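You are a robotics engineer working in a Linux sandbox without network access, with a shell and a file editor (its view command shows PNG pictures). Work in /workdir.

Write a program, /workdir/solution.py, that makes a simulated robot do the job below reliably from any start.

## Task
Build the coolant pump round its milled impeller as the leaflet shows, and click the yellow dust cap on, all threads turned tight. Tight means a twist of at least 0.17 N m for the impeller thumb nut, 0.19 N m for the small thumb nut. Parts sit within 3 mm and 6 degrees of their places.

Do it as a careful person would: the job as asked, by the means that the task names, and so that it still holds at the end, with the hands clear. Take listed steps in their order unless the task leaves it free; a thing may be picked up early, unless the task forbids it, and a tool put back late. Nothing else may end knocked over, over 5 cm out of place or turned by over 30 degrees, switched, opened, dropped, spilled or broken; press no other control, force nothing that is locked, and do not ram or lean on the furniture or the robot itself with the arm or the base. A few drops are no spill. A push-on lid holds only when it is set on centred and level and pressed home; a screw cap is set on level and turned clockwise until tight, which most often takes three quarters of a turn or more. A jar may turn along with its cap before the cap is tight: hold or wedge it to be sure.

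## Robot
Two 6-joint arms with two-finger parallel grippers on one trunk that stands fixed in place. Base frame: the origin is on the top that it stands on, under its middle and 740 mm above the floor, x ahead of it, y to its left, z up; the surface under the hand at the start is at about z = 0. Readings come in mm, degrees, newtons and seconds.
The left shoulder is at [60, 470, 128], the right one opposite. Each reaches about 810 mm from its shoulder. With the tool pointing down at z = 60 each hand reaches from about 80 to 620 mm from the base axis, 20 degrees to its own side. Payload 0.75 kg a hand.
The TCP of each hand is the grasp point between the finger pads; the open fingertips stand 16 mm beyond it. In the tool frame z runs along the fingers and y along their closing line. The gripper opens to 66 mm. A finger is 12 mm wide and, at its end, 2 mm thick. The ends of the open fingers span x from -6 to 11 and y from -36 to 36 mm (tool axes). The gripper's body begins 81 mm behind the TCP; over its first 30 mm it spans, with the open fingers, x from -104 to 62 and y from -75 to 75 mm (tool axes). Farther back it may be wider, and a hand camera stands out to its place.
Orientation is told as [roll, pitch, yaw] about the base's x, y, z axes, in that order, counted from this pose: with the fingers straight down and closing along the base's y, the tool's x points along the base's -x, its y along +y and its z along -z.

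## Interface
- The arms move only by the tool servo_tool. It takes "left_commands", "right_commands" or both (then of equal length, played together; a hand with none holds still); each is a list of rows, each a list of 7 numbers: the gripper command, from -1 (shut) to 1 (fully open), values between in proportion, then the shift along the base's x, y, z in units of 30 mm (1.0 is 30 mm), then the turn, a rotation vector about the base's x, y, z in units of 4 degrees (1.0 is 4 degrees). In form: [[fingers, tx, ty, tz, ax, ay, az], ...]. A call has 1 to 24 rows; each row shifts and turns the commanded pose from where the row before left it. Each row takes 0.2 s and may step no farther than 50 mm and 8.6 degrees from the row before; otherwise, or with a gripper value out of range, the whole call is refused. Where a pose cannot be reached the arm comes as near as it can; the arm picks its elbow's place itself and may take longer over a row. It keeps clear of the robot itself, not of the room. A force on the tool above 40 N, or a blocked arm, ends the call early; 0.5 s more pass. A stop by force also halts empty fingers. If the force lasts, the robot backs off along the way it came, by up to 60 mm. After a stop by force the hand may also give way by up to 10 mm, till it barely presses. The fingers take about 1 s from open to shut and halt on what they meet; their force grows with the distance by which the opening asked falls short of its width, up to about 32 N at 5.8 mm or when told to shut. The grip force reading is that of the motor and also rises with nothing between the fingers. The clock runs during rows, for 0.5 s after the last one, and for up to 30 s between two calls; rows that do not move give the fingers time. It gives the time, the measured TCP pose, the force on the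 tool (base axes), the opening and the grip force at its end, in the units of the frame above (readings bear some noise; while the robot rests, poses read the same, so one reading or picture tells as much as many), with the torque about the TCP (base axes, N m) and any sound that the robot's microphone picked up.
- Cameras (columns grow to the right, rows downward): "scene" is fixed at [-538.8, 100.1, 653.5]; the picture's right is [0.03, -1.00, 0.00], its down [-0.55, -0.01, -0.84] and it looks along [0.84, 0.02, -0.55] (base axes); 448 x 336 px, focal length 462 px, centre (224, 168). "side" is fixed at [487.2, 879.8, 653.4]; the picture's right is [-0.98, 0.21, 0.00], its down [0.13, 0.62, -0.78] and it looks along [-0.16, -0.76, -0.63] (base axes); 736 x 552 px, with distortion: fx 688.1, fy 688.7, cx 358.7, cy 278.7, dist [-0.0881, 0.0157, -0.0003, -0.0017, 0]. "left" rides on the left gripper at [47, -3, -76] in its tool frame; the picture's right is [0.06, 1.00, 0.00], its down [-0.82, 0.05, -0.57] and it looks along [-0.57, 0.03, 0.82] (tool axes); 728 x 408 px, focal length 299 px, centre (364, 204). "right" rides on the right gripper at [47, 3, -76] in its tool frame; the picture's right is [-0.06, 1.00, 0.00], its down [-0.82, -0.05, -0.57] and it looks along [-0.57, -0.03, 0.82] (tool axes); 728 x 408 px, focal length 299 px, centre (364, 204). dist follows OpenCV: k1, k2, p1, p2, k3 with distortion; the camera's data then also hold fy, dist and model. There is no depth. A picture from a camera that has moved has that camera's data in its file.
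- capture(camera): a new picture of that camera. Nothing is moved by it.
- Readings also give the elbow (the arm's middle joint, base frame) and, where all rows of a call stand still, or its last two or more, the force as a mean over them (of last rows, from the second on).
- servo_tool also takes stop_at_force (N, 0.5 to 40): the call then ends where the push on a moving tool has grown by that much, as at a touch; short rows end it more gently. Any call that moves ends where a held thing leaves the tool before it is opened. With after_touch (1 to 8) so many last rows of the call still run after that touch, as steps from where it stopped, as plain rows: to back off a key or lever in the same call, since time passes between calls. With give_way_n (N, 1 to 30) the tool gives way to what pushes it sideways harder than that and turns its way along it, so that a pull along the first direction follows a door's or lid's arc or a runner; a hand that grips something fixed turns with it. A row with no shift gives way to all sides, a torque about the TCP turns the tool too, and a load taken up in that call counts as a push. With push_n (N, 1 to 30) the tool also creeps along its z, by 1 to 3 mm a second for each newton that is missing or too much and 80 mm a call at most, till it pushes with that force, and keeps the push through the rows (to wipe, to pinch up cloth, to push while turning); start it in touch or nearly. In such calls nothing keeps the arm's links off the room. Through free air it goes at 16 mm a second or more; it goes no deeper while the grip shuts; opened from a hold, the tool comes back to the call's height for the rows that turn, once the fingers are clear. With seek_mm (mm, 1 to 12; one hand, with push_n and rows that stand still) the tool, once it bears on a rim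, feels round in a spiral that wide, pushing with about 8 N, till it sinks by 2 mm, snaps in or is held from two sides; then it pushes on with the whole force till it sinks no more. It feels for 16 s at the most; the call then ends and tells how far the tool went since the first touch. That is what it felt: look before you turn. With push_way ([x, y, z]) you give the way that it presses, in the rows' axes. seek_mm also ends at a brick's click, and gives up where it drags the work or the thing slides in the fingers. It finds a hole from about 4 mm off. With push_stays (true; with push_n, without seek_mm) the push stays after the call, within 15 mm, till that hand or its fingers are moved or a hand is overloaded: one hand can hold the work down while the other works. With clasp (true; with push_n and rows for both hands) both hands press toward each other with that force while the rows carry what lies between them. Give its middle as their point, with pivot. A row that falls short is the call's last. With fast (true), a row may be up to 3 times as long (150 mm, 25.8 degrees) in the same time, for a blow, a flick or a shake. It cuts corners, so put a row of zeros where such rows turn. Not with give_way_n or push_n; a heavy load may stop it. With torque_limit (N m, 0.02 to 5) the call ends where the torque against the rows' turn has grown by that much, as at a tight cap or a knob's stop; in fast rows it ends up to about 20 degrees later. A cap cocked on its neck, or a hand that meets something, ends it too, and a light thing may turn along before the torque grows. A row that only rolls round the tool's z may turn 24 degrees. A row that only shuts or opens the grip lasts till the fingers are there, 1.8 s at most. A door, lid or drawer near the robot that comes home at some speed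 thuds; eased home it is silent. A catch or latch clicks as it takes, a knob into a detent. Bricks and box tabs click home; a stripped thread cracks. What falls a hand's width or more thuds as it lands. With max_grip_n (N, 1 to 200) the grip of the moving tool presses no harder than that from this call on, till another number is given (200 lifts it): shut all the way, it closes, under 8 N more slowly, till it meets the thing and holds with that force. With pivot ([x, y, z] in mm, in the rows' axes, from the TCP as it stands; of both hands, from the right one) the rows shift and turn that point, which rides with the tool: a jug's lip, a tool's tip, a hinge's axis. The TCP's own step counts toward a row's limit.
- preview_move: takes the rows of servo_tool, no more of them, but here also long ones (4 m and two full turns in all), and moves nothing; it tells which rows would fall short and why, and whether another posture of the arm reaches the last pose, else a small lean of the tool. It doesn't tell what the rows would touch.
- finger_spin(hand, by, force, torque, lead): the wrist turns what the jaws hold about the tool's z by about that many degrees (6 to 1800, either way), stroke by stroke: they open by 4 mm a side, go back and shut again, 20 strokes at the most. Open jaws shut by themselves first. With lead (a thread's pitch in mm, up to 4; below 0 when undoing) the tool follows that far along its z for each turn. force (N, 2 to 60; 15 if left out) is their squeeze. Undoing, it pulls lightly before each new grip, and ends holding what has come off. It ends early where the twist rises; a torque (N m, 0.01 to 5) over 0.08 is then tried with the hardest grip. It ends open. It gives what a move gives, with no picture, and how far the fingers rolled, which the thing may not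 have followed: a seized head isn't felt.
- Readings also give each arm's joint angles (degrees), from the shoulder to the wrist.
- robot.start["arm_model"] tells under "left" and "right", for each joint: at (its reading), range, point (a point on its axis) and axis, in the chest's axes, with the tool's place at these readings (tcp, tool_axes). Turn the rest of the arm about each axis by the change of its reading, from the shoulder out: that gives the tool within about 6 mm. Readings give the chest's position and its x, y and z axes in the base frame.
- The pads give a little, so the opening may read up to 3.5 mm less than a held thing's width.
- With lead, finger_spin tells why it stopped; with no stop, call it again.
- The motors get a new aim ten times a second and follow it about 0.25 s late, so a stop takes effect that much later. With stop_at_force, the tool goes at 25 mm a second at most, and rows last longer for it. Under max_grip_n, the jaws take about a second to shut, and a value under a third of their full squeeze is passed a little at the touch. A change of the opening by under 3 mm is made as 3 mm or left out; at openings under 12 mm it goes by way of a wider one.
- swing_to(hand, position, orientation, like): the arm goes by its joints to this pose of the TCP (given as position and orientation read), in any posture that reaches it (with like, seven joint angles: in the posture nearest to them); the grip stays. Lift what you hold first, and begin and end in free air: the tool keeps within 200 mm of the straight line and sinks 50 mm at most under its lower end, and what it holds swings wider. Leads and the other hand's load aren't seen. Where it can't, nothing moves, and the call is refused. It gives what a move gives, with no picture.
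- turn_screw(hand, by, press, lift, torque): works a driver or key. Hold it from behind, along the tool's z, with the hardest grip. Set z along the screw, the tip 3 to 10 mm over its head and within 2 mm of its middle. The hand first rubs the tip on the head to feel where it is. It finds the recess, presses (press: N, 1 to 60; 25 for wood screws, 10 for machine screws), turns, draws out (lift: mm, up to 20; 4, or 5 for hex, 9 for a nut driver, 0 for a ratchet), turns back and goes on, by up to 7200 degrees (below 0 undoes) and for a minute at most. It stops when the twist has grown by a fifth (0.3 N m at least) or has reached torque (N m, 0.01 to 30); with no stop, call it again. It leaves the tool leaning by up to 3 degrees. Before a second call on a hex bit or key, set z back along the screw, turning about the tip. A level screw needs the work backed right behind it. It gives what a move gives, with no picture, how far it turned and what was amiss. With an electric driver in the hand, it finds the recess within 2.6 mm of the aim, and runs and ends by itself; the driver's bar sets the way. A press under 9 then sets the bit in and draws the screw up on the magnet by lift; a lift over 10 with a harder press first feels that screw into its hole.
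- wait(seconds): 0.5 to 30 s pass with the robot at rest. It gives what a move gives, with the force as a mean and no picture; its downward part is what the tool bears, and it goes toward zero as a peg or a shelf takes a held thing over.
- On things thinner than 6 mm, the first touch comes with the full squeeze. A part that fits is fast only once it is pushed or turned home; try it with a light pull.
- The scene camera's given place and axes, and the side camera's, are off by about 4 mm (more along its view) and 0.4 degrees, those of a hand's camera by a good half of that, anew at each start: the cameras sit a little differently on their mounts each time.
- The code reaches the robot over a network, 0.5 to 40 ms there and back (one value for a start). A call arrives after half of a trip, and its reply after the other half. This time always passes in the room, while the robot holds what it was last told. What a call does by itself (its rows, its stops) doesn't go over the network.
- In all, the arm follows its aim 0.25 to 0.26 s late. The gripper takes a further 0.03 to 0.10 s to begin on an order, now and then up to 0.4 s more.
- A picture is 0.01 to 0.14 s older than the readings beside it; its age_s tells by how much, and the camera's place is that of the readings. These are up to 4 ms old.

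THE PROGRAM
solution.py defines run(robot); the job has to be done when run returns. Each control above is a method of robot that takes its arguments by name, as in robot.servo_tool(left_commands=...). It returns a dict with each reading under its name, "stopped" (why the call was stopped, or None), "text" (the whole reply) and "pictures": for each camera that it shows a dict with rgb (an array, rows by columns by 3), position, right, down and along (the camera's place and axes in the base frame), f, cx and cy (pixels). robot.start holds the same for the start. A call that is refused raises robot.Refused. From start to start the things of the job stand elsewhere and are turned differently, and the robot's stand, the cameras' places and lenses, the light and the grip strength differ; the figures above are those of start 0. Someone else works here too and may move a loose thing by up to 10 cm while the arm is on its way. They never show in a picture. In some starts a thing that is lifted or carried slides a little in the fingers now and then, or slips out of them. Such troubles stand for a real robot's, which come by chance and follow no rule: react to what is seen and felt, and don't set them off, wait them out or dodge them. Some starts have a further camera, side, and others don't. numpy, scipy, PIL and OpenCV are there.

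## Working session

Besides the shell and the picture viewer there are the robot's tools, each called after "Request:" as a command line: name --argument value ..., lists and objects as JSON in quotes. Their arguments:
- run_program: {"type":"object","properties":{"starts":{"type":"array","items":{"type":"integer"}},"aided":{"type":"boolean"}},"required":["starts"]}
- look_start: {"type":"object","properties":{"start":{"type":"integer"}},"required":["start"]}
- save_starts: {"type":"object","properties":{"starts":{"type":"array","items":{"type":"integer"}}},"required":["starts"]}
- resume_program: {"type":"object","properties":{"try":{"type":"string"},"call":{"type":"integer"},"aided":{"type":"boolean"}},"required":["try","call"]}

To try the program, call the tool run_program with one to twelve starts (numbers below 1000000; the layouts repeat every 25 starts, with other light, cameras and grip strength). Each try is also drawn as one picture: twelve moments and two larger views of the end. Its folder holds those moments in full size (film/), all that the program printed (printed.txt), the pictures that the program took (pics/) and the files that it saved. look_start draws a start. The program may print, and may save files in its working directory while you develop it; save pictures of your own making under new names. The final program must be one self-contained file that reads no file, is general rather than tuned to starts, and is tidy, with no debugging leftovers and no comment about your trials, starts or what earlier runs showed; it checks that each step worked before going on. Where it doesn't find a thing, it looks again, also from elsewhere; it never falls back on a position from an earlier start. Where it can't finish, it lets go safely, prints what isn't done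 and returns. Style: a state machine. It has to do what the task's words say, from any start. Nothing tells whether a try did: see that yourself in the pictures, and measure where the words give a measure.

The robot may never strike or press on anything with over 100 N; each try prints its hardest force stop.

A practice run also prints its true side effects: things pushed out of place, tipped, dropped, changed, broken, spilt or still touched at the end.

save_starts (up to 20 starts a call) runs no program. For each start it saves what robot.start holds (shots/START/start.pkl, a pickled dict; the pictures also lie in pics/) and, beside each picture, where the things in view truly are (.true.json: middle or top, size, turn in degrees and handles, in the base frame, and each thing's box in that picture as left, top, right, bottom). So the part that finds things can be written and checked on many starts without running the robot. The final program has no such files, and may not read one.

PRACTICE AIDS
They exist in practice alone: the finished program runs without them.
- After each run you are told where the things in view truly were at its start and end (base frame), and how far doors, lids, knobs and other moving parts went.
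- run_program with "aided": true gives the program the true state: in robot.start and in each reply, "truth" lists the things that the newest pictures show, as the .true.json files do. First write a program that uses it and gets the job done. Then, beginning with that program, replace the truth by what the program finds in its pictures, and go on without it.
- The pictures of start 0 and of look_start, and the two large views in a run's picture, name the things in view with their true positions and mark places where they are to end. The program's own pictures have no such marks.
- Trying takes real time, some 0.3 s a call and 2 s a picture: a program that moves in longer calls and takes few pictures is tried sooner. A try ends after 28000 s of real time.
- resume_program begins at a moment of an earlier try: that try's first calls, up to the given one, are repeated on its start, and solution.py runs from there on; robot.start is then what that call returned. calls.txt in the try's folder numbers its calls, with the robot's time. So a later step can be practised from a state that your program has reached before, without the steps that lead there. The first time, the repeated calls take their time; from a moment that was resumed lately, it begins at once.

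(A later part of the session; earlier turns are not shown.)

```bash
cd /workdir; ls; ls src dev tmp runs; wc -l src/*.py dev/*.py
```

```text
dev
pics
runs
shots
solution.py
src
start0
tmp
dev:
base.py
build.sh
h_exp.py
lib.py
shapes.py
x_fric.py
x_fric2.py
x_lab.py
x_one.py

runs:
003_start0
004_start0
005_start0
006_start0
006_start14
006_start4
007_start0
007_start14
007_start4
008_start14
009_start14
010_start14
011_start14

src:
a_geom.py
b_shape.py
c_parts.py
d_vision.py
e_arm.py
f_room.py

tmp:
a.png
allviews.pkl
b.png
ba.py
cal.pkl
fake.py
fing.py
fing2.py
fr.py
fr2.py
fr3.py
fr4.py
fr5.py
g1.png
g1.py
log.pkl
mont.py
pedviews.pkl
r1.py
t1.py
t10.py
t11.py
t12.py
t13.py
t14.py
t15.py
t2.py
t3.py
t4.py
t5.py
t6.py
t7.py
t8.py
t9.py
truth.pkl
v1.png
v1.py
v2.py
z.py
   82 src/a_geom.py
  110 src/b_shape.py
  189 src/c_parts.py
  161 src/d_vision.py
  284 src/e_arm.py
   60 src/f_room.py
   63 dev/base.py
   13 dev/h_exp.py
   43 dev/lib.py
  109 dev/shapes.py
   25 dev/x_fric.py
   24 dev/x_fric2.py
  116 dev/x_lab.py
   21 dev/x_one.py
 1300 total
```

```bash
cd /workdir; cat src/a_geom.py src/b_shape.py src/c_parts.py
```

```text
"""Builds the coolant pump with two soft arms, guided by the hand cameras.

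Lengths are in mm, angles in degrees, poses are 4 x 4 matrices.
"""
import itertools

import cv2
import numpy as np
from scipy.spatial.transform import Rotation

# ------------------------------------------------------------------ geometry

DOWN = np.diag([-1.0, 1.0, -1.0])      # tool axes at roll = pitch = yaw = 0
UP = np.array([0.0, 0.0, 1.0])
norm = np.linalg.norm


def rot(vector):
    return cv2.Rodrigues(np.radians(np.asarray(vector, float)))[0]


def rot_z(angle):
    return rot([0, 0, angle])


def rotvec(matrix):
    return Rotation.from_matrix(matrix).as_rotvec(degrees=True)


def pose(position=(0, 0, 0), axes=None):
    result = np.eye(4)
    result[:3, 3] = position
    if axes is not None:
        result[:3, :3] = axes
    return result


def inverse(T):
    return pose(-T[:3, :3].T @ T[:3, 3], T[:3, :3].T)


def carry(T, points):
    return np.asarray(points, float) @ T[:3, :3].T + T[:3, 3]


def nudge(T, step):
    """T moved by a shift and a turn that are given in its own axes."""
    return T @ pose(step[:3], rot(step[3:6]))


def step_between(A, B):
    D = inverse(A) @ B
    return np.r_[D[:3, 3], rotvec(D[:3, :3])]


def shifted(T, shift):
    return pose(T[:3, 3] + np.asarray(shift, float), T[:3, :3])


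def polar(radius, angle, z=0.0):
    a = np.radians(angle)
    return np.array([radius * np.cos(a), radius * np.sin(a), z])


def bearing(vector):
    return float(np.degrees(np.arctan2(vector[1], vector[0])))


def wrap(angle, period=360.0):
    return (angle + period / 2) % period - period / 2


def tilt_of(T):
    return float(np.degrees(np.arccos(np.clip(T[2, 2], -1, 1))))


def righting(axis):
    """The least turn that makes an axis point straight up."""
    normal = np.cross(axis, UP)
    return rot(normal / max(norm(normal), 1e-9) * np.degrees(np.arctan2(norm(normal), axis[2])))


# -------------------------------------------------------------------- shapes

class Shape:
    """The edges that a part shows, and the solids that hide them. z is up, z = 0 its foot."""

    def __init__(self):
        self.points = np.zeros((0, 3))
        self.tangents = np.zeros((0, 3))
        self.weights = np.zeros(0)
        self.walls = np.zeros((0, 6))       # x, y, z, radius, side, weight of a round wall's outline
        self.cylinders = []                 # x, y, outer radius, bore radius, foot, top
        self.boxes = []                     # x, y, turn, half length, half width, foot, top

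    def _edge(self, points, tangents, weight):
        self.points = np.vstack([self.points, points])
        self.tangents = np.vstack([self.tangents, tangents])
        self.weights = np.r_[self.weights, np.full(len(points), weight)]

    def line(self, a, b, count, weight=1.0):
        a, b = np.array(a, float), np.array(b, float)
        along = (np.arange(count)[:, None] + 0.5) / count
        self._edge(a + (b - a) * along, np.tile((b - a) / norm(b - a), (count, 1)), weight)

    def outline(self, corners, count, weight=1.0):
        for a, b in zip(corners, corners[1:] + corners[:1]):
            self.line(a, b, count, weight)

    def circle(self, centre, radius, z, count, weight=1.0, arc=(0, 360)):
        a = np.radians(arc[0] + (arc[1] - arc[0]) * (np.arange(count) + 0.5) / count)
        ring = np.c_[np.cos(a), np.sin(a), 0 * a]
        self._edge([centre[0], centre[1], z] + radius * ring, np.cross(UP, ring), weight)

    def wall(self, centre, radius, foot, top, count, weight=1.0, bore=0.0):
        heights = foot + (top - foot) * (np.arange(count) + 0.5) / max(count, 1)
        rows = [[centre[0], centre[1], z, radius, side, weight] for z in heights for side in (-1, 1)]
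        self.walls = np.vstack([self.walls, *rows])
        self.cylinders.append((centre[0], centre[1], radius, bore, foot, top))

    def box(self, centre, turn, half_length, half_width, foot, top):
        self.boxes.append((centre[0], centre[1], turn, half_length, half_width, foot, top))

    def joined(self, other, turn=0.0, lift=0.0, at=(0, 0), weight=1.0):
        """This shape with another one standing on it."""
        T = pose([at[0], at[1], lift], rot_z(turn))
        both = Shape()
        both.points = np.vstack([self.points, carry(T, other.points)])
        both.tangents = np.vstack([self.tangents, other.tangents @ T[:3, :3].T])
        both.weights = np.r_[self.weights, other.weights * weight]
        walls = np.c_[carry(T, other.walls[:, :3]), other.walls[:, 3:] * [1, 1, weight]]
        both.walls = np.vstack([self.walls, walls])
        both.cylinders = self.cylinders + [(*carry(T, [x, y, 0])[:2], r, bore, z0 + lift, z1 + lift)
                                           for x, y, r, bore, z0, z1 in other.cylinders]
        both.boxes = self.boxes + [(*carry(T, [x, y, 0])[:2], a + turn, hx, hy, z0 + lift, z1 + lift)
                                   for x, y, a, hx, hy, z0, z1 in other.boxes]
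        return both

    def edges(self, eye):
        """Points, tangents and weights of all edges, with the outlines as seen from eye."""
        centre, radius, side = self.walls[:, :3], self.walls[:, 3], self.walls[:, 4]
        offset = eye[:2] - centre[:, :2]
        distance = np.maximum(norm(offset, axis=1), 1e-6)
        a = np.arctan2(offset[:, 1], offset[:, 0]) + side * np.arccos(np.minimum(radius / distance, 1))
        rim = centre + radius[:, None] * np.c_[np.cos(a), np.sin(a), 0 * a]
        return (np.vstack([self.points, rim]), np.vstack([self.tangents, np.tile(UP, (len(rim), 1))]),
                np.r_[self.weights, self.walls[:, 5] * (distance > 1.5 * radius)])

    def hides(self, points, eye, margin=-0.25):
        """Which points lie behind a solid, grown by margin, as seen from eye."""
        ray = eye - points
        ray[np.abs(ray) < 1e-9] = 1e-9
        hidden = np.zeros(len(points), bool)

        def span(start, slope, low, high):
            a, b = (low - margin - start) / slope, (high + margin - start) / slope
            return np.maximum(np.minimum(a, b), 0), np.minimum(np.maximum(a, b), 1)

        flat = ray[:, :2]
        for x, y, radius, bore, foot, top in self.cylinders:
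            t0, t1 = span(points[:, 2], ray[:, 2], foot, top)
            start = points[:, :2] - (x, y)
            nearest = np.clip(-(start * flat).sum(1) / (flat * flat).sum(1), t0, t1)
            r0, r1, least = (norm(start + flat * t[:, None], axis=1) for t in (t0, t1, nearest))
            hidden |= (t1 > t0) & (least < radius + margin) & (np.maximum(r0, r1) > bore - margin)
        for x, y, turn, half_length, half_width, foot, top in self.boxes:
            axes = rot_z(turn)
            start, slope = (points - (x, y, 0)) @ axes, ray @ axes + 1e-12
            spans = [span(start[:, i], slope[:, i], low, high) for i, (low, high) in
                     enumerate([(-half_length, half_length), (-half_width, half_width), (foot, top)])]
            hidden |= np.min([s[1] for s in spans], 0) > np.max([s[0] for s in spans], 0)
        return hidden

    def gap(self, points):
        """How far each point lies from the nearest solid."""
        x, y, z = np.moveaxis(points, -1, 0)
        least = np.full(x.shape, 1e4)

        def outside(*beyond):
            return np.sqrt(sum(np.maximum(d, 0) ** 2 for d in beyond)) + np.minimum(np.max(beyond, 0), 0)

        for cx, cy, radius, bore, foot, top in self.cylinders:
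            r = np.hypot(x - cx, y - cy)
            across = np.maximum(r - radius, bore - r) if bore else r - radius
            least = np.minimum(least, outside(across, np.maximum(foot - z, z - top)))
        for cx, cy, turn, half_length, half_width, foot, top in self.boxes:
            c, s, _ = polar(1, turn)
            u, v = c * (x - cx) + s * (y - cy), c * (y - cy) - s * (x - cx)
            least = np.minimum(least, outside(abs(u) - half_length, abs(v) - half_width, np.maximum(foot - z, z - top)))
        return least


# --------------------------------------------------------------------- parts

MOUNTS = {"left": pose([47, -3, -76], rot([-28.08, -26.44, 83.63])),      # the hand cameras in the tool frame
          "right": pose([47, 3, -76], rot([-26.86, -28.51, 90.21]))}
TIP = np.array([3.7, 0.0, 15.5])        # the middle between the fingertips in the tool frame


def finger_points(points, width, side):
    return (np.array(points, float) + [0, width / 2, 0]) * [1, side, 1]


def fingers_shape(width):
    shape = Shape()
    for side in (-1, 1):
        shape.line(*finger_points([(8.5, 2.2, 16), (17.86, 21.7, -30)], width, side), 14)
        shape.line(*finger_points([(8.5, -0.04, 15.6), (-1, -0.14, 15.45)], width, side), 8)
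        shape.line(*finger_points([(-1.2, -0.09, 15), (-21.38, 5.57, -40)], width, side), 14)
    return shape


def finger_outlines(width):
    blade = [(8.5, 2.2, 16), (8.6, 0, 15.6), (-1.2, -0.1, 15.4), (-32.4, 8.7, -70), (-32.4, 90, -70), (21.9, 30.2, -50)]
    knee = [(25.5, 14, -40), (25.5, 90, -40), (-32.4, 200, -70), (-32.4, 14, -70)]
    return [finger_points(points, width, side) for points in (blade, knee) for side in (-1, 1)]


def hand_balls(width):
    """Balls (x, y, z, radius) that fill the hand."""
    balls = [(x, y, -95, 20) for x in (-14, 14) for y in (-57, -28, 0, 28, 57)]
    balls += [(-78, 0, -110, 31), (-45, 0, -115, 22), (48, 0, -86, 17), (0, 0, -135, 35), (0, 0, -175, 35)]
    for z in (14.5, 11, 6, 0, -8, -17, -27, -38, -50, -64):
        back, front, inner, outer = (np.interp(-z, (-15.5, 30, 48), run) for run in
                                     ((-1.2, -17.7, -25), (8.6, 17.9, 25), (0, 4.7, 6.5), (2.2, 21.7, 27)))
        radius = (outer - inner) / 2
        balls += [(x, side * (width / 2 + inner + radius), z, radius) for side in (-1, 1)
                  for x in np.linspace(back + 0.7 * radius, front - 0.7 * radius, 3)]
    return np.array(balls, float)


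AXIS = (0, 0)
STUDS, STUD_CIRCLE, STUD_TOP = (90, 210, 330), 53.0, 101.0
HOLES, HOLE_CIRCLE = (150, 270), 52.0
PLATE, SHAFT_TOP = 39.0, 98.7
POCKETS, POCKET_FLOOR = (-25.0, 25.0), 4.0      # where the pins stand in their holder


def rectangle(x, y, z):
    return [(x, y, z), (-x, y, z), (-x, -y, z), (x, -y, z)]


def pedestal_shape():
    shape = Shape()
    shape.outline(rectangle(62, 64, PLATE), 14)
    shape.outline(rectangle(62, 64, 25), 6, 0.3)
    shape.outline(rectangle(79.5, 66.8, 6), 6, 0.3)
    shape.box(AXIS, 0, 62, 64, 25, PLATE)
    shape.box(AXIS, 0, 79.5, 66.8, 0, 6)
    for angle in HOLES:
        shape.circle(polar(HOLE_CIRCLE, angle), 4.2, PLATE, 10)
    for angle in STUDS:
        shape.wall(polar(STUD_CIRCLE, angle), 2.76, PLATE, STUD_TOP - 1, 8)
        shape.circle(polar(STUD_CIRCLE, angle), 2.0, STUD_TOP - 0.2, 6, 0.7)
    shape.wall(AXIS, 5.9, PLATE, 57, 3)
    shape.circle(AXIS, 5.9, PLATE, 10, 0.5)
    shape.circle(AXIS, 5.9, 57, 10, 0.5)
    shape.wall(AXIS, 5.55, 57, 78, 3, 0.3)
    shape.wall(AXIS, 3.93, 78, SHAFT_TOP - 1, 3)
    shape.circle(AXIS, 3.0, SHAFT_TOP, 8)
    return shape


def ring_shape(radius, bore, foot, top, rim=None):
    shape = Shape()
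    shape.circle(AXIS, rim or radius, top - 0.4, 28)
    shape.circle(AXIS, bore, top, 16)
    shape.circle(AXIS, radius, foot + 0.4, 28, 0.5)
    shape.wall(AXIS, radius, foot, top - 0.4, 2, bore=bore)
    return shape


def pin_shape():
    shape = Shape()
    shape.wall(AXIS, 3.95, 1, 39, 10)
    shape.circle(AXIS, 2.85, 40, 10)
    shape.circle(AXIS, 3.95, 1, 12, 0.7)
    return shape


def holder_shape():
    shape = Shape()
    shape.outline(rectangle(45, 18, 20), 10)
    shape.outline(rectangle(45, 18, 0), 6, 0.4)
    shape.box(AXIS, 0, 45, 18, 0, 20)
    for x in POCKETS:
        shape.circle((x, 0), 4.8, 20, 10, 0.3)
    return shape


def impeller_shape():
    shape = Shape()
    shape.circle(AXIS, 28, 2, 36, 0.7)
    shape.circle(AXIS, 10.5, 31, 24)
    shape.outline([polar(5.95, angle, 31) for angle in range(0, 360, 60)], 4)
    shape.wall(AXIS, 28, 0, 2, 0)
    shape.wall(AXIS, 22, 2, 11, 0)
    shape.wall(AXIS, 10.5, 22, 31, 2, 0.5, bore=5)
    shape.wall(AXIS, 10.5, 11, 22, 0)
    return shape


def impeller_nut_shape():
    shape = Shape()
    shape.circle(AXIS, 10.9, 0, 24)
    for radius, foot, top, count in ((10.9, 0, 11.6, 3), (8, 11.6, 17.2, 0), (3, 17.2, 20.4, 0)):
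        shape.wall(AXIS, radius, foot, top, count)
        shape.circle(AXIS, radius, top, int(2 * radius) + 4, 0.6)
    return shape


def eared_shape(ears, bore, top):
    """A disc with rounded ears, each given by its angle, reach, half width and hole."""
    shape, radius = Shape(), 38.0
    for (angle, reach, half, hole), (later, _, later_half, _) in zip(ears, ears[1:] + ears[:1]):
        arc = (angle + np.degrees(np.arcsin(half / radius)),
               angle + (later - angle) % 360 - np.degrees(np.arcsin(later_half / radius)))
        for z, count, weight in ((top, 8, 1.0), (0, 6, 0.4)):
            shape.circle(polar(reach, angle), half, z, count, weight, (angle - 90, angle + 90))
            shape.circle(AXIS, radius, z, 2 + int((arc[1] - arc[0]) / 12), weight, arc)
            for side in (polar(half, angle + 90), polar(half, angle - 90)):
                shape.line(polar(37, angle, z) + side, polar(reach, angle, z) + side, count // 2, weight)
        shape.circle(polar(reach, angle), hole, top, 8)
        shape.wall(polar(reach, angle), half, 0, top, int(top // 12), 0.5, bore=hole)
        shape.box(polar((reach - hole + 35) / 2, angle), angle, (reach - hole - 35) / 2, half, 0, top)
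    shape.wall(AXIS, radius, 0, top, int(top // 12), 0.5, bore=bore)
    return shape


def casing_shape():
    ears = [(angle, STUD_CIRCLE, 9.5, 3.5) for angle in STUDS] + [(angle, HOLE_CIRCLE, 9.0, 4.55) for angle in HOLES]
    shape = eared_shape(sorted(ears), 30, 40)
    shape.circle(AXIS, 30, 40, 30)
    shape.circle(AXIS, 30, 0, 20, 0.4)
    return shape


def cover_shape():
    shape = eared_shape([(angle, STUD_CIRCLE, 9.5, 3.5) for angle in STUDS], 12.75, 8)
    shape.wall(AXIS, 17.5, 8, 37.5, 4, 0.5, bore=12.75)
    shape.circle(AXIS, 17.5, 8, 16, 0.3)
    shape.circle(AXIS, 16.9, 38, 20, 0.5)
    shape.circle(AXIS, 12.75, 38, 20)
    return shape


def cap_shape():
    shape = Shape()
    shape.circle(AXIS, 20.4, 12, 36)
    shape.circle(AXIS, 20.4, 0, 36, 0.6)
    shape.wall(AXIS, 20.4, 0, 12, 2)
    return shape


class Kind:
    """A kind of part: its looks, its size and where the fingertips take it."""

    def __init__(self, name, shape, colours, radius, height, period, width, grip_z, squeeze):
        self.name, self.shape, self.colours, self.radius, self.height = name, shape, colours, radius, height
        self.period = period        # the turn after which it looks the same; 0 for a round part
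        self.width, self.grip_z, self.squeeze = width, grip_z, squeeze

    def balls(self):
        size = min(self.radius, self.height / 2)
        return np.array([(*polar(self.radius - size, angle, z), size) for angle in range(0, 360, 60)
                         for z in {size, self.height - size}])


SEAL = Kind("shaft seal", ring_shape(13.9, 6.1, 0, 9), {"black"}, 14, 9, 0, 28, 2.5, 12)
SPACER = Kind("bronze spacer", ring_shape(10.2, 6.0, 0, 9), {"yellow", "white"}, 10.5, 9, 0, 21, 2.5, 200)
PIN = Kind("dowel pin", pin_shape(), {"white"}, 4, 40, 0, 8, 26, 200)
IMPELLER = Kind("impeller", impeller_shape(), {"white"}, 28, 31, 60, 21, 23, 200)
IMPELLER_NUT = Kind("impeller thumb nut", impeller_nut_shape(), {"black"}, 11, 21, 0, 22, 3.5, 200)
CASING = Kind("casing", casing_shape(), {"blue"}, 64, 40, 360, 8, 22, 200)
COVER = Kind("inlet cover", cover_shape(), {"white"}, 62.5, 38, 120, 35, 22, 200)
NUT = Kind("small thumb nut", ring_shape(12.2, 3.15, 5.2, 16, 11.9), {"yellow", "white"}, 12.5, 16, 0, 25, 7.5, 200)
CAP = Kind("dust cap", cap_shape(), {"yellow"}, 20.5, 13, 0, 41, 4, 12)
HOLDER = Kind("dowel holder", holder_shape(), {"white"}, 48, 44, 180, 36, 8, 200)
PEDESTAL = Kind("pedestal", pedestal_shape(), {"green"}, 100, STUD_TOP, 360, 0, 0, 0)
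```

```bash
cd /workdir; cat src/d_vision.py src/f_room.py
```

```text
# -------------------------------------------------------------------- vision

class Picture:
    """One camera picture, with the means to fit shapes to it. Poses here are in the camera's frame."""

    BINS = 8

    def __init__(self, data):
        self.rgb = np.ascontiguousarray(data["rgb"][:, :, :3], np.uint8)
        self.height, self.width = self.rgb.shape[:2]
        self.focal = np.array([data["f"], data.get("fy", data["f"])])
        self.centre = np.array([data["cx"], data["cy"]]) - 0.5
        if data.get("dist") is not None:
            K = np.diag([*self.focal, 1.0])
            K[:2, 2] = self.centre
            self.rgb = cv2.undistort(self.rgb, K, np.array(data["dist"], float))
        axes = np.array([data["right"], data["down"], data["along"]], float).T
        self.told = pose(data["position"], Rotation.from_matrix(axes).as_matrix())
        self.camera = self.told
        self.free = np.ones((self.height, self.width), np.uint8)
        lab = cv2.cvtColor(self.rgb.astype(np.float32) / 255, cv2.COLOR_RGB2Lab)
        self.lab = lab
        self.tone = np.dstack([cv2.GaussianBlur(lab[:, :, 0], (0, 0), 0.5),
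                               1.5 * cv2.GaussianBlur(lab[:, :, 1:], (0, 0), 0.8)])
        self._edge_maps = None

    def project(self, points):
        return points[..., :2] / np.maximum(points[..., 2:], 1.0) * self.focal + self.centre

    def ray(self, pixel):
        return np.r_[(np.asarray(pixel, float) - self.centre) / self.focal, 1.0]

    def on_plane(self, pixel, z):
        """Where the ray of a pixel meets the level plane at height z."""
        ray = self.camera[:3, :3] @ self.ray(pixel)
        return self.camera[:3, 3] + ray * (z - self.camera[2, 3]) / min(ray[2], -1e-3)

    def shows(self, pixels, border=2):
        u, v = np.round(pixels).astype(int).T
        inside = (u >= border) & (v >= border) & (u < self.width - border) & (v < self.height - border)
        return inside & (self.free[np.clip(v, 0, self.height - 1), np.clip(u, 0, self.width - 1)] > 0)

    @staticmethod
    def sample(image, pixels):
        pixels = np.asarray(pixels, np.float32)
        return cv2.remap(image, pixels[..., 0], pixels[..., 1], cv2.INTER_LINEAR, borderMode=cv2.BORDER_REPLICATE)

    def visible_edges(self, shape, T, screens=(), clip=True):
        """Edge points of a shape that nothing hides: their numbers, places, pixels, normals and weights."""
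        eye = inverse(T)[:3, 3]
        points, tangents, weights = shape.edges(eye)
        seen = carry(T, points)
        pixels = self.project(seen)
        keep = (weights > 0) & (seen[:, 2] > 15) & ~shape.hides(points, eye)
        if clip:
            keep &= self.shows(pixels)
        for other, U in screens:
            back = inverse(U)
            keep &= ~other.hides(carry(back, seen), back[:3, 3], margin=1.0)
        along = self.project(seen + 0.1 * tangents @ T[:3, :3].T) - pixels
        along /= np.maximum(norm(along, axis=1, keepdims=True), 1e-9)
        normals = np.c_[-along[:, 1], along[:, 0]]
        return np.flatnonzero(keep), points[keep], pixels[keep], normals[keep], weights[keep]

    def find_edges(self, pixels, normals, reach):
        """Along each normal, the offset, strength and brightness step of the likeliest edge."""
        steps = np.arange(-np.ceil(reach) - 1, np.ceil(reach) + 1.01, 0.5)
        line = pixels[:, None] + normals[:, None] * steps[None, :, None]
        side = np.c_[normals[:, 1], -normals[:, 0]][:, None]
        profile = sum(self.sample(self.tone, line + k * side) for k in (-0.8, 0, 0.8)) / 3
        change = profile[:, 2:] - profile[:, :-2]
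        slope = norm(change, axis=2)
        before, middle, after = slope[:, :-2], slope[:, 1:-1], slope[:, 2:]
        worth = middle * ((middle >= before) & (middle >= after)) * np.exp(-0.5 * (steps[2:-2] / reach) ** 2)
        rows, best = np.arange(len(pixels)), worth.argmax(1)
        before, middle, after = before[rows, best], middle[rows, best], after[rows, best]
        offset = steps[2:-2][best] + 0.25 * np.clip((after - before) / np.maximum(2 * middle - before - after, 1e-6), -1, 1)
        strength = np.where(worth[rows, best] > 0, middle, 0)
        return offset, strength, change[rows, best + 1, 0] / np.maximum(middle, 1e-6)

    def fit(self, shape, T, spread, reaches=(4, 2.5, 1.5, 1.5), screens=(), prior=None):
        """Moves a shape from T till its edges lie on the picture's.

        spread is how far it may lie from prior: three shifts and three turns in its own axes.
        """
        prior = T if prior is None else prior
        stiffness = np.diag(1 / np.r_[spread, 0.25] ** 2)
        glow, result = 0.0, Fit(T, 0.0, 0, stiffness[:6, :6])
        for reach in reaches:
            _, points, pixels, normals, weights = self.visible_edges(shape, T, screens)
            if len(points) < 8:
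                return Fit(T, 0.0, 0, stiffness[:6, :6])
            offset, strength, brighter = self.find_edges(pixels, normals, reach)
            found = pixels + normals * offset[:, None]
            trust = weights * strength ** 2 / (strength ** 2 + 3.0 ** 2)
            for scale in (reach / 2, reach / 3, reach / 4):
                seen = carry(T, points)
                now = self.project(seen)
                miss = ((found - now) * normals).sum(1) + glow * brighter
                pull = np.c_[normals * self.focal, -((now - self.centre) * normals).sum(1)] / seen[:, 2:] @ T[:3, :3]
                J = np.c_[pull, np.cross(points, pull) * np.pi / 180, -brighter]
                w = trust / (1 + (miss / scale) ** 2) ** 2 / 0.5 ** 2
                H = J.T @ (J * w[:, None]) + stiffness
                step = np.linalg.solve(H, J.T @ (w * miss) - stiffness @ np.r_[step_between(prior, T), glow])
                T, glow = nudge(T, step), glow + step[6]
            hit = trust * np.exp(-0.5 * (miss / 0.7) ** 2)
            result = Fit(T, hit.sum() / weights.sum(), weights.sum(), np.linalg.inv(np.linalg.inv(H)[:6, :6]))
        return result

    def edge_maps(self):
        """For each direction, how much of an edge runs that way at or near each pixel."""
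        if self._edge_maps is None:
            gx, gy = (cv2.Sobel(self.tone, cv2.CV_32F, *d, scale=1 / 8) for d in ((1, 0), (0, 1)))
            xx, xy, yy = (gx * gx).sum(2), (gx * gy).sum(2), (gy * gy).sum(2)
            maps = []
            for a in np.arange(self.BINS) * np.pi / self.BINS:
                c, s = np.float32(np.cos(a)), np.float32(np.sin(a))
                across = np.maximum(c * c * xx + 2 * c * s * xy + s * s * yy, 0)
                clean = np.maximum(across - 3 * (xx + yy - across), 0)
                maps.append(cv2.GaussianBlur(clean / (clean + 3.0 ** 2), (0, 0), 1.0))
            maps = np.array(maps)
            self._edge_maps = np.where(self.free > 0, maps, np.float32(0.15))
        return self._edge_maps

    def slide(self, shape, T, reach, screens=()):
        """Slides a shape in its own x-y plane, by up to reach pixels, to where most edges agree."""
        _, points, pixels, normals, weights = self.visible_edges(shape, T, screens, clip=False)
        if len(points) < 8:
            return 0.0, T
        maps = self.edge_maps()
        bins = np.round(np.arctan2(normals[:, 1], normals[:, 0]) / np.pi * self.BINS).astype(int) % self.BINS
        reach = int(reach)
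        total = np.full((2 * reach + 1, 2 * reach + 1), 0.15 * weights.sum(), np.float32)
        for (u, v), k, weight in zip(np.round(pixels).astype(int) - reach, bins, weights):
            u0, v0, u1, v1 = max(u, 0), max(v, 0), min(u + 2 * reach + 1, self.width), min(v + 2 * reach + 1, self.height)
            if u1 > u0 and v1 > v0:
                total[v0 - v:v1 - v, u0 - u:u1 - u] += weight * (maps[k, v0:v1, u0:u1] - 0.15)
        dv, du = np.unravel_index(total.argmax(), total.shape)
        inside = self.shows(pixels, 0)
        middle = carry(T, points[inside].mean(0) if inside.any() else points.mean(0))
        ray = self.ray(self.project(middle) + (du - reach, dv - reach))
        facing = ray @ T[:3, 2]
        if facing * (middle @ T[:3, 2]) <= 1e-3:
            return 0.0, T
        return float(total.max() / weights.sum()), shifted(T, ray * (middle @ T[:3, 2]) / facing - middle)

    def search(self, shape, T, spread, reach, turns=(0,), screens=(), tries=3):
        """The best fit of a shape that lies up to reach pixels from T, turned by one of turns."""
        starts = sorted((self.slide(shape, T @ pose(axes=rot_z(turn)), reach, screens) for turn in turns),
                        key=lambda start: -start[0])
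        return max((self.fit(shape, U, spread, screens=screens) for _, U in starts[:tries]), key=lambda f: f.worth)


class Fit:
    """A fitted pose, the share and the number of edge points that bear it out, and its sureness."""

    def __init__(self, T, share, count, information):
        self.T, self.share, self.count, self.information = T, share, count, information
        self.worth = share * count / (count + 15)


# ---------------------------------------------------------------------- room

class Thing:
    def __init__(self, kind, T):
        self.kind, self.T, self.shape = kind, T, kind.shape


def solid(cylinders=(), boxes=()):
    shape = Shape()
    shape.cylinders, shape.boxes = list(cylinders), list(boxes)
    return shape


class Room:
    """What stands where, and ways for the arms that keep clear of it."""

    def __init__(self, arms):
        self.things = []
        self.fixtures = [(solid([(0, 0, 45, 0, 0, 40), (0, 0, 32, 0, 40, 95)]), pose()),
                         (solid([(0, 0, 22, 0, 0, 600)]), pose([0, 0, 70], rot([0, -18.4, 0])))]
        self.fixtures += [(solid([(0, 0, 105, 0, 0, 20), (0, 0, 66, 0, 20, 150), (-135, 0, 50, 0, 0, 50)]),
                           pose(arm.linkage.shoulder * [1, 1, 0])) for arm in arms]

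    def gap(self, middles, radii, but=()):
        """For each set of balls, how near it comes to anything."""
        least = np.full(len(middles), 100.0)
        for shape, T in self.fixtures + [(thing.shape, thing.T) for thing in self.things if thing not in but]:
            least = np.minimum(least, (shape.gap(carry(inverse(T), middles)) - radii).min(1))
        return least

    def clearance(self, arm, angles, width, but=(), load=True):
        return self.gap(*arm.balls(angles, width, load), but=(*but, arm.load))

    def route(self, arm, goal):
        """The shortest of a few ways to the angles goal that keeps clear, or else the clearest."""
        def raised(angles, height, radius):
            T = arm.linkage.forward(angles)
            T[2, 3] = max(T[2, 3], height)
            wrist = T[:3, 3] - arm.linkage.hand * T[:3, 2] - arm.linkage.shoulder
            now = norm(wrist[:2])
            wanted = min(max(now, 190), radius, np.sqrt(max(588 ** 2 - wrist[2] ** 2, 1e4)))
            return arm.linkage.solve(shifted(T, np.r_[wrist[:2] * (wanted / now - 1), 0]))

        width = arm.width if arm.load else max(arm.width, arm.opening)
        ends = self.clearance(arm, [arm.angles, goal], width)
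        best = None
        for height, radius in itertools.product((0, 140, 200, 260, 330), (600, 400, 300, 200)):
            stations = [raised(arm.angles, height, 600), raised(arm.angles, height, radius),
                        raised(goal, height, radius), raised(goal, height, 600), goal]
            path = arm.sweep(stations if height or radius < 600 else [goal])
            middles, radii = arm.balls(path, width)
            gaps = np.minimum(self.gap(middles, radii, (arm.load,)), (middles[..., 2] - radii).min(1))
            steps = np.arange(len(path))
            wanted = np.minimum(45, np.minimum(ends[0] + 8 * steps, ends[1] + 8 * steps[::-1]))
            cost = len(path) + 4 * max((wanted - gaps).max(), 0)
            if best is None or cost < best[0]:
                best = cost, path, gaps.min()
        return best[1], best[2]
```

```bash
cd /workdir; cat src/e_arm.py
```

```text
# ---------------------------------------------------------------------- arms

def spin(axis, angles):
    """Turns about the y (1) or z (2) axis, for an array of angles."""
    i, j = (axis + 1) % 3, (axis + 2) % 3
    a = np.radians(angles)
    R = np.zeros(a.shape + (3, 3))
    R[..., axis, axis] = 1
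    R[..., i, i] = R[..., j, j] = np.cos(a)
    R[..., j, i] = np.sin(a)
    R[..., i, j] = -np.sin(a)
    return R


class Linkage:
    """An arm's ideal geometry. Its angles are waist, shoulder, elbow, roll, pitch and twist."""

    def __init__(self, model, chest):
        points = np.array(model["point"], float)
        self.shoulder = points[1] + chest
        upper = points[3] - points[1]
        self.upper = rot([0, -model["at"][1], 0]) @ [np.hypot(*upper[:2]) * np.sign(model["at"][1] + 11.2), 0, upper[2]]
        self.fore, self.hand = norm(points[5] - points[3]), norm(model["tcp"] - points[5])

    def joints(self, angles):
        """The elbow, the wrist and the tool's pose, for one set of angles or many."""
        a = np.moveaxis(np.asarray(angles, float), -1, 0)
        waist = spin(2, a[0])
        forearm = waist @ spin(1, a[1] + a[2])
        elbow = self.shoulder + waist @ spin(1, a[1]) @ self.upper
        wrist = elbow + self.fore * forearm[..., 2]
        T = np.zeros(a[0].shape + (4, 4))
        T[..., :3, :3] = forearm @ spin(2, a[3]) @ spin(1, a[4]) @ spin(2, a[5])
        T[..., :3, 3], T[..., 3, 3] = wrist + self.hand * T[..., :3, 2], 1
        return elbow, wrist, T

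    def forward(self, angles):
        return self.joints(angles)[2]

    def solve(self, T):
        """The angles for one pose or many; out of reach, the arm is stretched toward it."""
        x, y, z = np.moveaxis(T[..., :3, 3] - self.hand * T[..., :3, 2] - self.shoulder, -1, 0)
        span, upper, crook = np.sqrt(x * x + y * y + z * z), norm(self.upper), bearing(self.upper[::-2])
        bend = np.arccos(np.clip((span ** 2 - upper ** 2 - self.fore ** 2) / (2 * upper * self.fore), -1, 1))
        lean = np.arctan2(np.hypot(x, y), z) - np.arctan2(self.fore * np.sin(bend), upper + self.fore * np.cos(bend))
        waist, shoulder, elbow = np.degrees(np.arctan2(y, x)), np.degrees(lean) - crook, np.degrees(bend) + crook
        R = np.swapaxes(spin(2, waist) @ spin(1, shoulder + elbow), -1, -2) @ T[..., :3, :3]
        wrist = np.degrees([np.arctan2(R[..., 1, 2], R[..., 0, 2]), np.arccos(np.clip(R[..., 2, 2], -1, 1)),
                            np.arctan2(R[..., 2, 1], -R[..., 2, 0])])
        return np.stack([waist, shoulder, elbow, *wrist], -1)


class Calibration:
    """A Kalman filter that learns, from pictures of the pedestal, where it stands and how the arms err.

    For each arm: six offsets of the joints, six of its foot, and six for the coarseness of the present
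    readings. Then the pedestal's x, y and turn.
    """

    COARSE = 0.045
    SPREAD = [1.0, 0.5, 0.5, 2.0, 2.0, 4.0] + [1.2, 1.2, 1.0, 0.2, 0.2, 0.2] + [COARSE] * 6
    DRIFT = [0.01] * 6 + [0.03] * 3 + [0.005] * 3 + [0] * 6

    def __init__(self):
        self.state = np.zeros(39)
        self.doubt = np.diag(np.r_[self.SPREAD, self.SPREAD, 50, 50, 20] ** 2)

    def errors(self, arm, state=None):
        part = (self.state if state is None else state)[18 * arm.number:]
        foot = pose(arm.linkage.shoulder)
        return part[:6] + part[12:18], nudge(foot, part[6:12]) @ inverse(foot)

    def pedestal(self, state=None):
        x, y, turn = (self.state if state is None else state)[36:]
        return pose([x, y, 0], rot_z(turn))

    def forget(self, numbers, values, spreads):
        self.state[numbers] = values
        self.doubt[numbers, :] = self.doubt[:, numbers] = 0
        self.doubt[numbers, numbers] = np.square(spreads)

    def pedestal_anew(self, T):
        self.forget([36, 37, 38], [T[0, 3], T[1, 3], bearing(T[:3, 0])], [50, 50, 20])

    def joints_moved(self, arm, moved):
        self.forget(18 * arm.number + 12 + np.flatnonzero(moved), 0, self.COARSE)

    def learn(self, arm, fit, gate):
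        """Takes in a fit of the pedestal, unless it is too unlikely. Tells whether it did."""
        def miss(state):
            offsets, foot = self.errors(arm, state)
            camera = foot @ arm.linkage.forward(arm.angles + offsets) @ arm.mount
            return step_between(fit.T, inverse(camera) @ self.pedestal(state))

        noise = 2 * np.linalg.inv(fit.information) + np.diag([0.12, 0.12, 0.2, 0.06, 0.06, 0.04]) ** 2
        doubt = self.doubt + np.diag(np.r_[self.DRIFT, self.DRIFT, 0.05, 0.05, 0.03] ** 2)
        state, J = self.state, np.zeros((6, 39))
        for _ in range(3):
            now = miss(state)
            for i in np.r_[18 * arm.number + np.arange(18), 36:39]:
                J[:, i] = (miss(state + 0.01 * (np.arange(39) == i)) - now) / 0.01
            news, weight = J @ (state - self.state) - now, np.linalg.inv(J @ doubt @ J.T + noise)
            gain = doubt @ J.T @ weight
            state = self.state + gain @ news
        arm.surprise = news @ weight @ news
        if arm.surprise > gate:
            return False
        self.state, self.doubt = state, doubt - gain @ J @ doubt
        self.doubt = (self.doubt + self.doubt.T) / 2
        return True


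class Arm:
    """One arm. Poses are true ones, as far as the calibration knows; angles are those of the motors.

    A joint with friction rests short of its aim. lead is how far each aim lies ahead of its joint;
    slack, from -1 to 1, is where the joint stands within its play.
    """

    FINE = np.array([0.04, 0.08, 0.05, 0.04, 0.04, 0.12])
    LOWEST = np.array([-172, -100, 30, -170, 10, -168])
    HIGHEST = np.array([172, 68, 168, 170, 122, 168])
    OPEN = 66.0

    def __init__(self, robot, hand, calibration):
        self.robot, self.hand, self.calibration = robot, hand, calibration
        self.number = list(MOUNTS).index(hand)
        self.linkage = Linkage(robot.start["arm_model"][hand], np.array(robot.start["chest position"], float))
        self.lead, self.slack, self.angles = np.zeros(6), np.zeros(6), np.zeros(6)
        self.opening, self.mount = self.OPEN, MOUNTS[hand]
        self.load, self.held = None, None       # the thing in the fingers, and its pose in the tool frame
        self.take_readings(robot.start)

    def take_readings(self, reply):
        axes = Rotation.from_euler("xyz", reply[self.hand + "_orientation"], degrees=True).as_matrix() @ DOWN
        before, self.angles = self.angles, self.linkage.solve(pose(reply[self.hand + "_position"], axes))
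        self.calibration.joints_moved(self, np.abs(self.angles - before) > self.FINE)
        self.width, self.force = reply[self.hand + "_width"], np.array(reply[self.hand + "_ft_force"], float)
        self.reply = reply
        return self.angles - before

    def pose_at(self, angles):
        offsets, foot = self.calibration.errors(self)
        return foot @ self.linkage.forward(angles + offsets)

    def angles_for(self, T):
        offsets, foot = self.calibration.errors(self)
        return self.linkage.solve(inverse(foot) @ T) - offsets

    def allows(self, angles):
        return ((angles > self.LOWEST) & (angles < self.HIGHEST)).all(-1)

    @property
    def pose(self):
        return self.pose_at(self.angles)

    def play(self, angles):
        radius = norm(self.linkage.forward(angles)[:2, 3] - self.linkage.shoulder[:2])
        return np.array([0.12, 0.28 + 0.0016 * radius, 0.42, 0.14, 0.22, 0.18])

    def balls(self, angles, width, load=True):
        """The middles and radii of balls that fill the arm, the hand and its load, for a list of angles."""
        offsets, foot = self.calibration.errors(self)
        elbow, wrist, T = self.linkage.joints(np.asarray(angles) + offsets)
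        hand = hand_balls(width)
        if load and self.load:
            part = self.load.kind.balls()
            hand = np.vstack([hand, np.c_[carry(self.held, part[:, :3]), part[:, 3]]])
        along = np.linspace(0, 1, 6)[:, None]
        middles = np.concatenate([hand[:, :3] @ np.swapaxes(T[:, :3, :3], 1, 2) + T[:, None, :3, 3],
                                  elbow[:, None] * (1 - along) + wrist[:, None] * along], 1)
        return carry(foot, middles), np.r_[hand[:, 3], np.full(6, 38.0)]

    def look(self):
        return self.mounted(Picture(self.robot.capture(camera=self.hand)["pictures"][self.hand]))

    def mounted(self, picture):
        """Gives a picture of this hand's camera its place, and masks the fingers."""
        picture.camera = self.pose @ self.mount
        covered = np.zeros_like(picture.free)
        for outline in finger_outlines(self.width):
            cv2.fillPoly(covered, [np.round(picture.project(carry(inverse(self.mount), outline))).astype(np.int32)], 1)
        picture.free = 1 - cv2.dilate(covered, np.ones((7, 7), np.uint8))
        return picture

    def find_mount(self, picture):
        """Finds from the fingers' outlines how the camera sits on the hand."""
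        fit = picture.fit(fingers_shape(self.width), inverse(MOUNTS[self.hand]), (2, 2, 2, 0.25, 0.25, 0.25),
                          reaches=(20, 10, 5, 2.5, 1.5))
        if fit.share > 0.7:
            self.mount = inverse(fit.T)
        return fit.share > 0.7

    def rows(self, aims):
        poses = self.linkage.forward(np.array(aims))
        return [[self.opening / 33 - 1, *((B[:3, 3] - A[:3, 3]) / 30).tolist(),
                 *(rotvec(B[:3, :3] @ A[:3, :3].T) / 4).tolist()] for A, B in zip(poses, poses[1:])]

    def send(self, rows, **options):
        """Runs rows. Tells whether they ran as told; if not, the robot has set its aim anew."""
        reply = self.robot.servo_tool(**{self.hand + "_commands": rows}, **options)
        self.take_readings(reply)
        whole = not reply["stopped"] and "short by" not in reply["text"]
        if not whole or "push_n" in options:
            self.lead, self.slack = np.zeros(6), np.zeros(6)
        return whole

    def note_move(self, start, aim, told, way):
        """A joint that went about as far as told stands at the end of its play; any other has wound up."""
        moved, lead = self.angles - start, aim - self.angles
        free = (np.abs(told) > 0.1) & (np.abs(moved - told) < 0.4 * np.abs(told))
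        self.slack = np.where(free, way, self.slack + (lead - self.lead) / self.play(self.angles))
        self.lead = lead
        self.calibration.joints_moved(self, np.abs(told) > self.FINE)

    def follow(self, path, **options):
        """Takes the joints through a list of angles, making up for the play wherever one turns back."""
        path = list(path)
        while path:
            start, slack, reached = self.angles, self.slack, self.angles
            aims = [self.angles + self.lead]
            while path and len(aims) < 21:
                step = path[0] - reached
                moving = np.abs(step) > self.FINE
                turned = np.where(moving, np.sign(step), slack)
                aim = aims[-1] + step * moving + (turned - slack) * self.play(path.pop(0))
                shift = step_between(*self.linkage.forward(np.array([aims[-1], aim])))
                pieces = int(max(norm(shift[:3]) / 46, norm(shift[3:]) / 8)) + 1
                aims += list(np.linspace(aims[-1], aim, pieces + 1)[1:])
                slack, reached = turned, reached + step * moving
            if not self.send(self.rows(aims), **options):
                return False
            self.note_move(start, aims[-1], reached - start, slack)
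        return True

    def sweep(self, stations):
        """A smooth list of angles through the stations, a row apart."""
        stations = np.array([self.angles, *stations])
        fine = np.vstack([np.linspace(a, b, 12, endpoint=False) for a, b in zip(stations, stations[1:])] + [stations[-1]])
        poses = self.linkage.forward(fine)
        rows = np.r_[0, np.cumsum([max(norm(s[:3]) / 40, norm(s[3:]) / 7, 1e-9) for s in map(step_between, poses, poses[1:])])]
        marks = np.linspace(0, 1, int(rows[-1]) + 3)
        marks = rows[-1] * np.interp(marks, (0, marks[1], marks[-2], 1), (0, marks[1] / 2, (marks[-2] + 1) / 2, 1))
        return np.array([np.interp(marks[1:], rows, column) for column in fine.T]).T

    def glide(self, T, pace=12.0, **options):
        """Goes to a pose along a straight line, by pace mm a row."""
        start = self.pose
        step = step_between(start, T)
        count = int(max(norm(step[:3]) / pace, norm(step[3:]) / 6)) + 1
        return self.follow([self.angles_for(nudge(start, step * (k + 1) / count)) for k in range(count)], **options)

    def creep(self, step, pace=3.0, **options):
        """Shifts the tool without turning it. Only the waist's play is made up for, so that this
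        is exact as long as the tool goes on sinking."""
        start, goal = self.angles, self.angles_for(shifted(self.pose, step))
        now, then = self.linkage.forward(np.array([start, goal]))[:, :3, 3]
        step, turn = then - now, goal[0] - start[0]
        if abs(turn) > self.FINE[0] and np.sign(turn) * self.slack[0] < 1:
            step += np.cross(UP, now - self.linkage.shoulder) * np.radians((np.sign(turn) - self.slack[0]) * self.play(start)[0])
        aim = self.linkage.solve(shifted(self.linkage.forward(start + self.lead), step))
        count = min(int(norm(step) / pace) + 1, 24)
        if not self.send([[self.opening / 33 - 1, *(step / count / 30).tolist(), 0, 0, 0]] * count, **options):
            return False
        self.note_move(start, aim, goal - start, np.sign(goal - start))
        self.slack[0] = np.clip(self.slack[0], -1, 1)
        return True

    def rise(self, height, pace=10.0):
        """Goes straight up till the tool is that high."""
        goal = shifted(self.pose, [0, 0, height - self.pose[2, 3]])
        for _ in range(3):
            if self.pose[2, 3] < height - 5:
                self.glide(goal, pace)

    def miss(self, T, point):
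        """The way from a point of the tool to where it is at pose T."""
        return carry(T, point) - carry(self.pose, point)

    def grip(self, opening, force=200):
        self.opening = float(np.clip(opening, 0, self.OPEN))
        self.send([[self.opening / 33 - 1, 0, 0, 0, 0, 0, 0]], max_grip_n=force)
```

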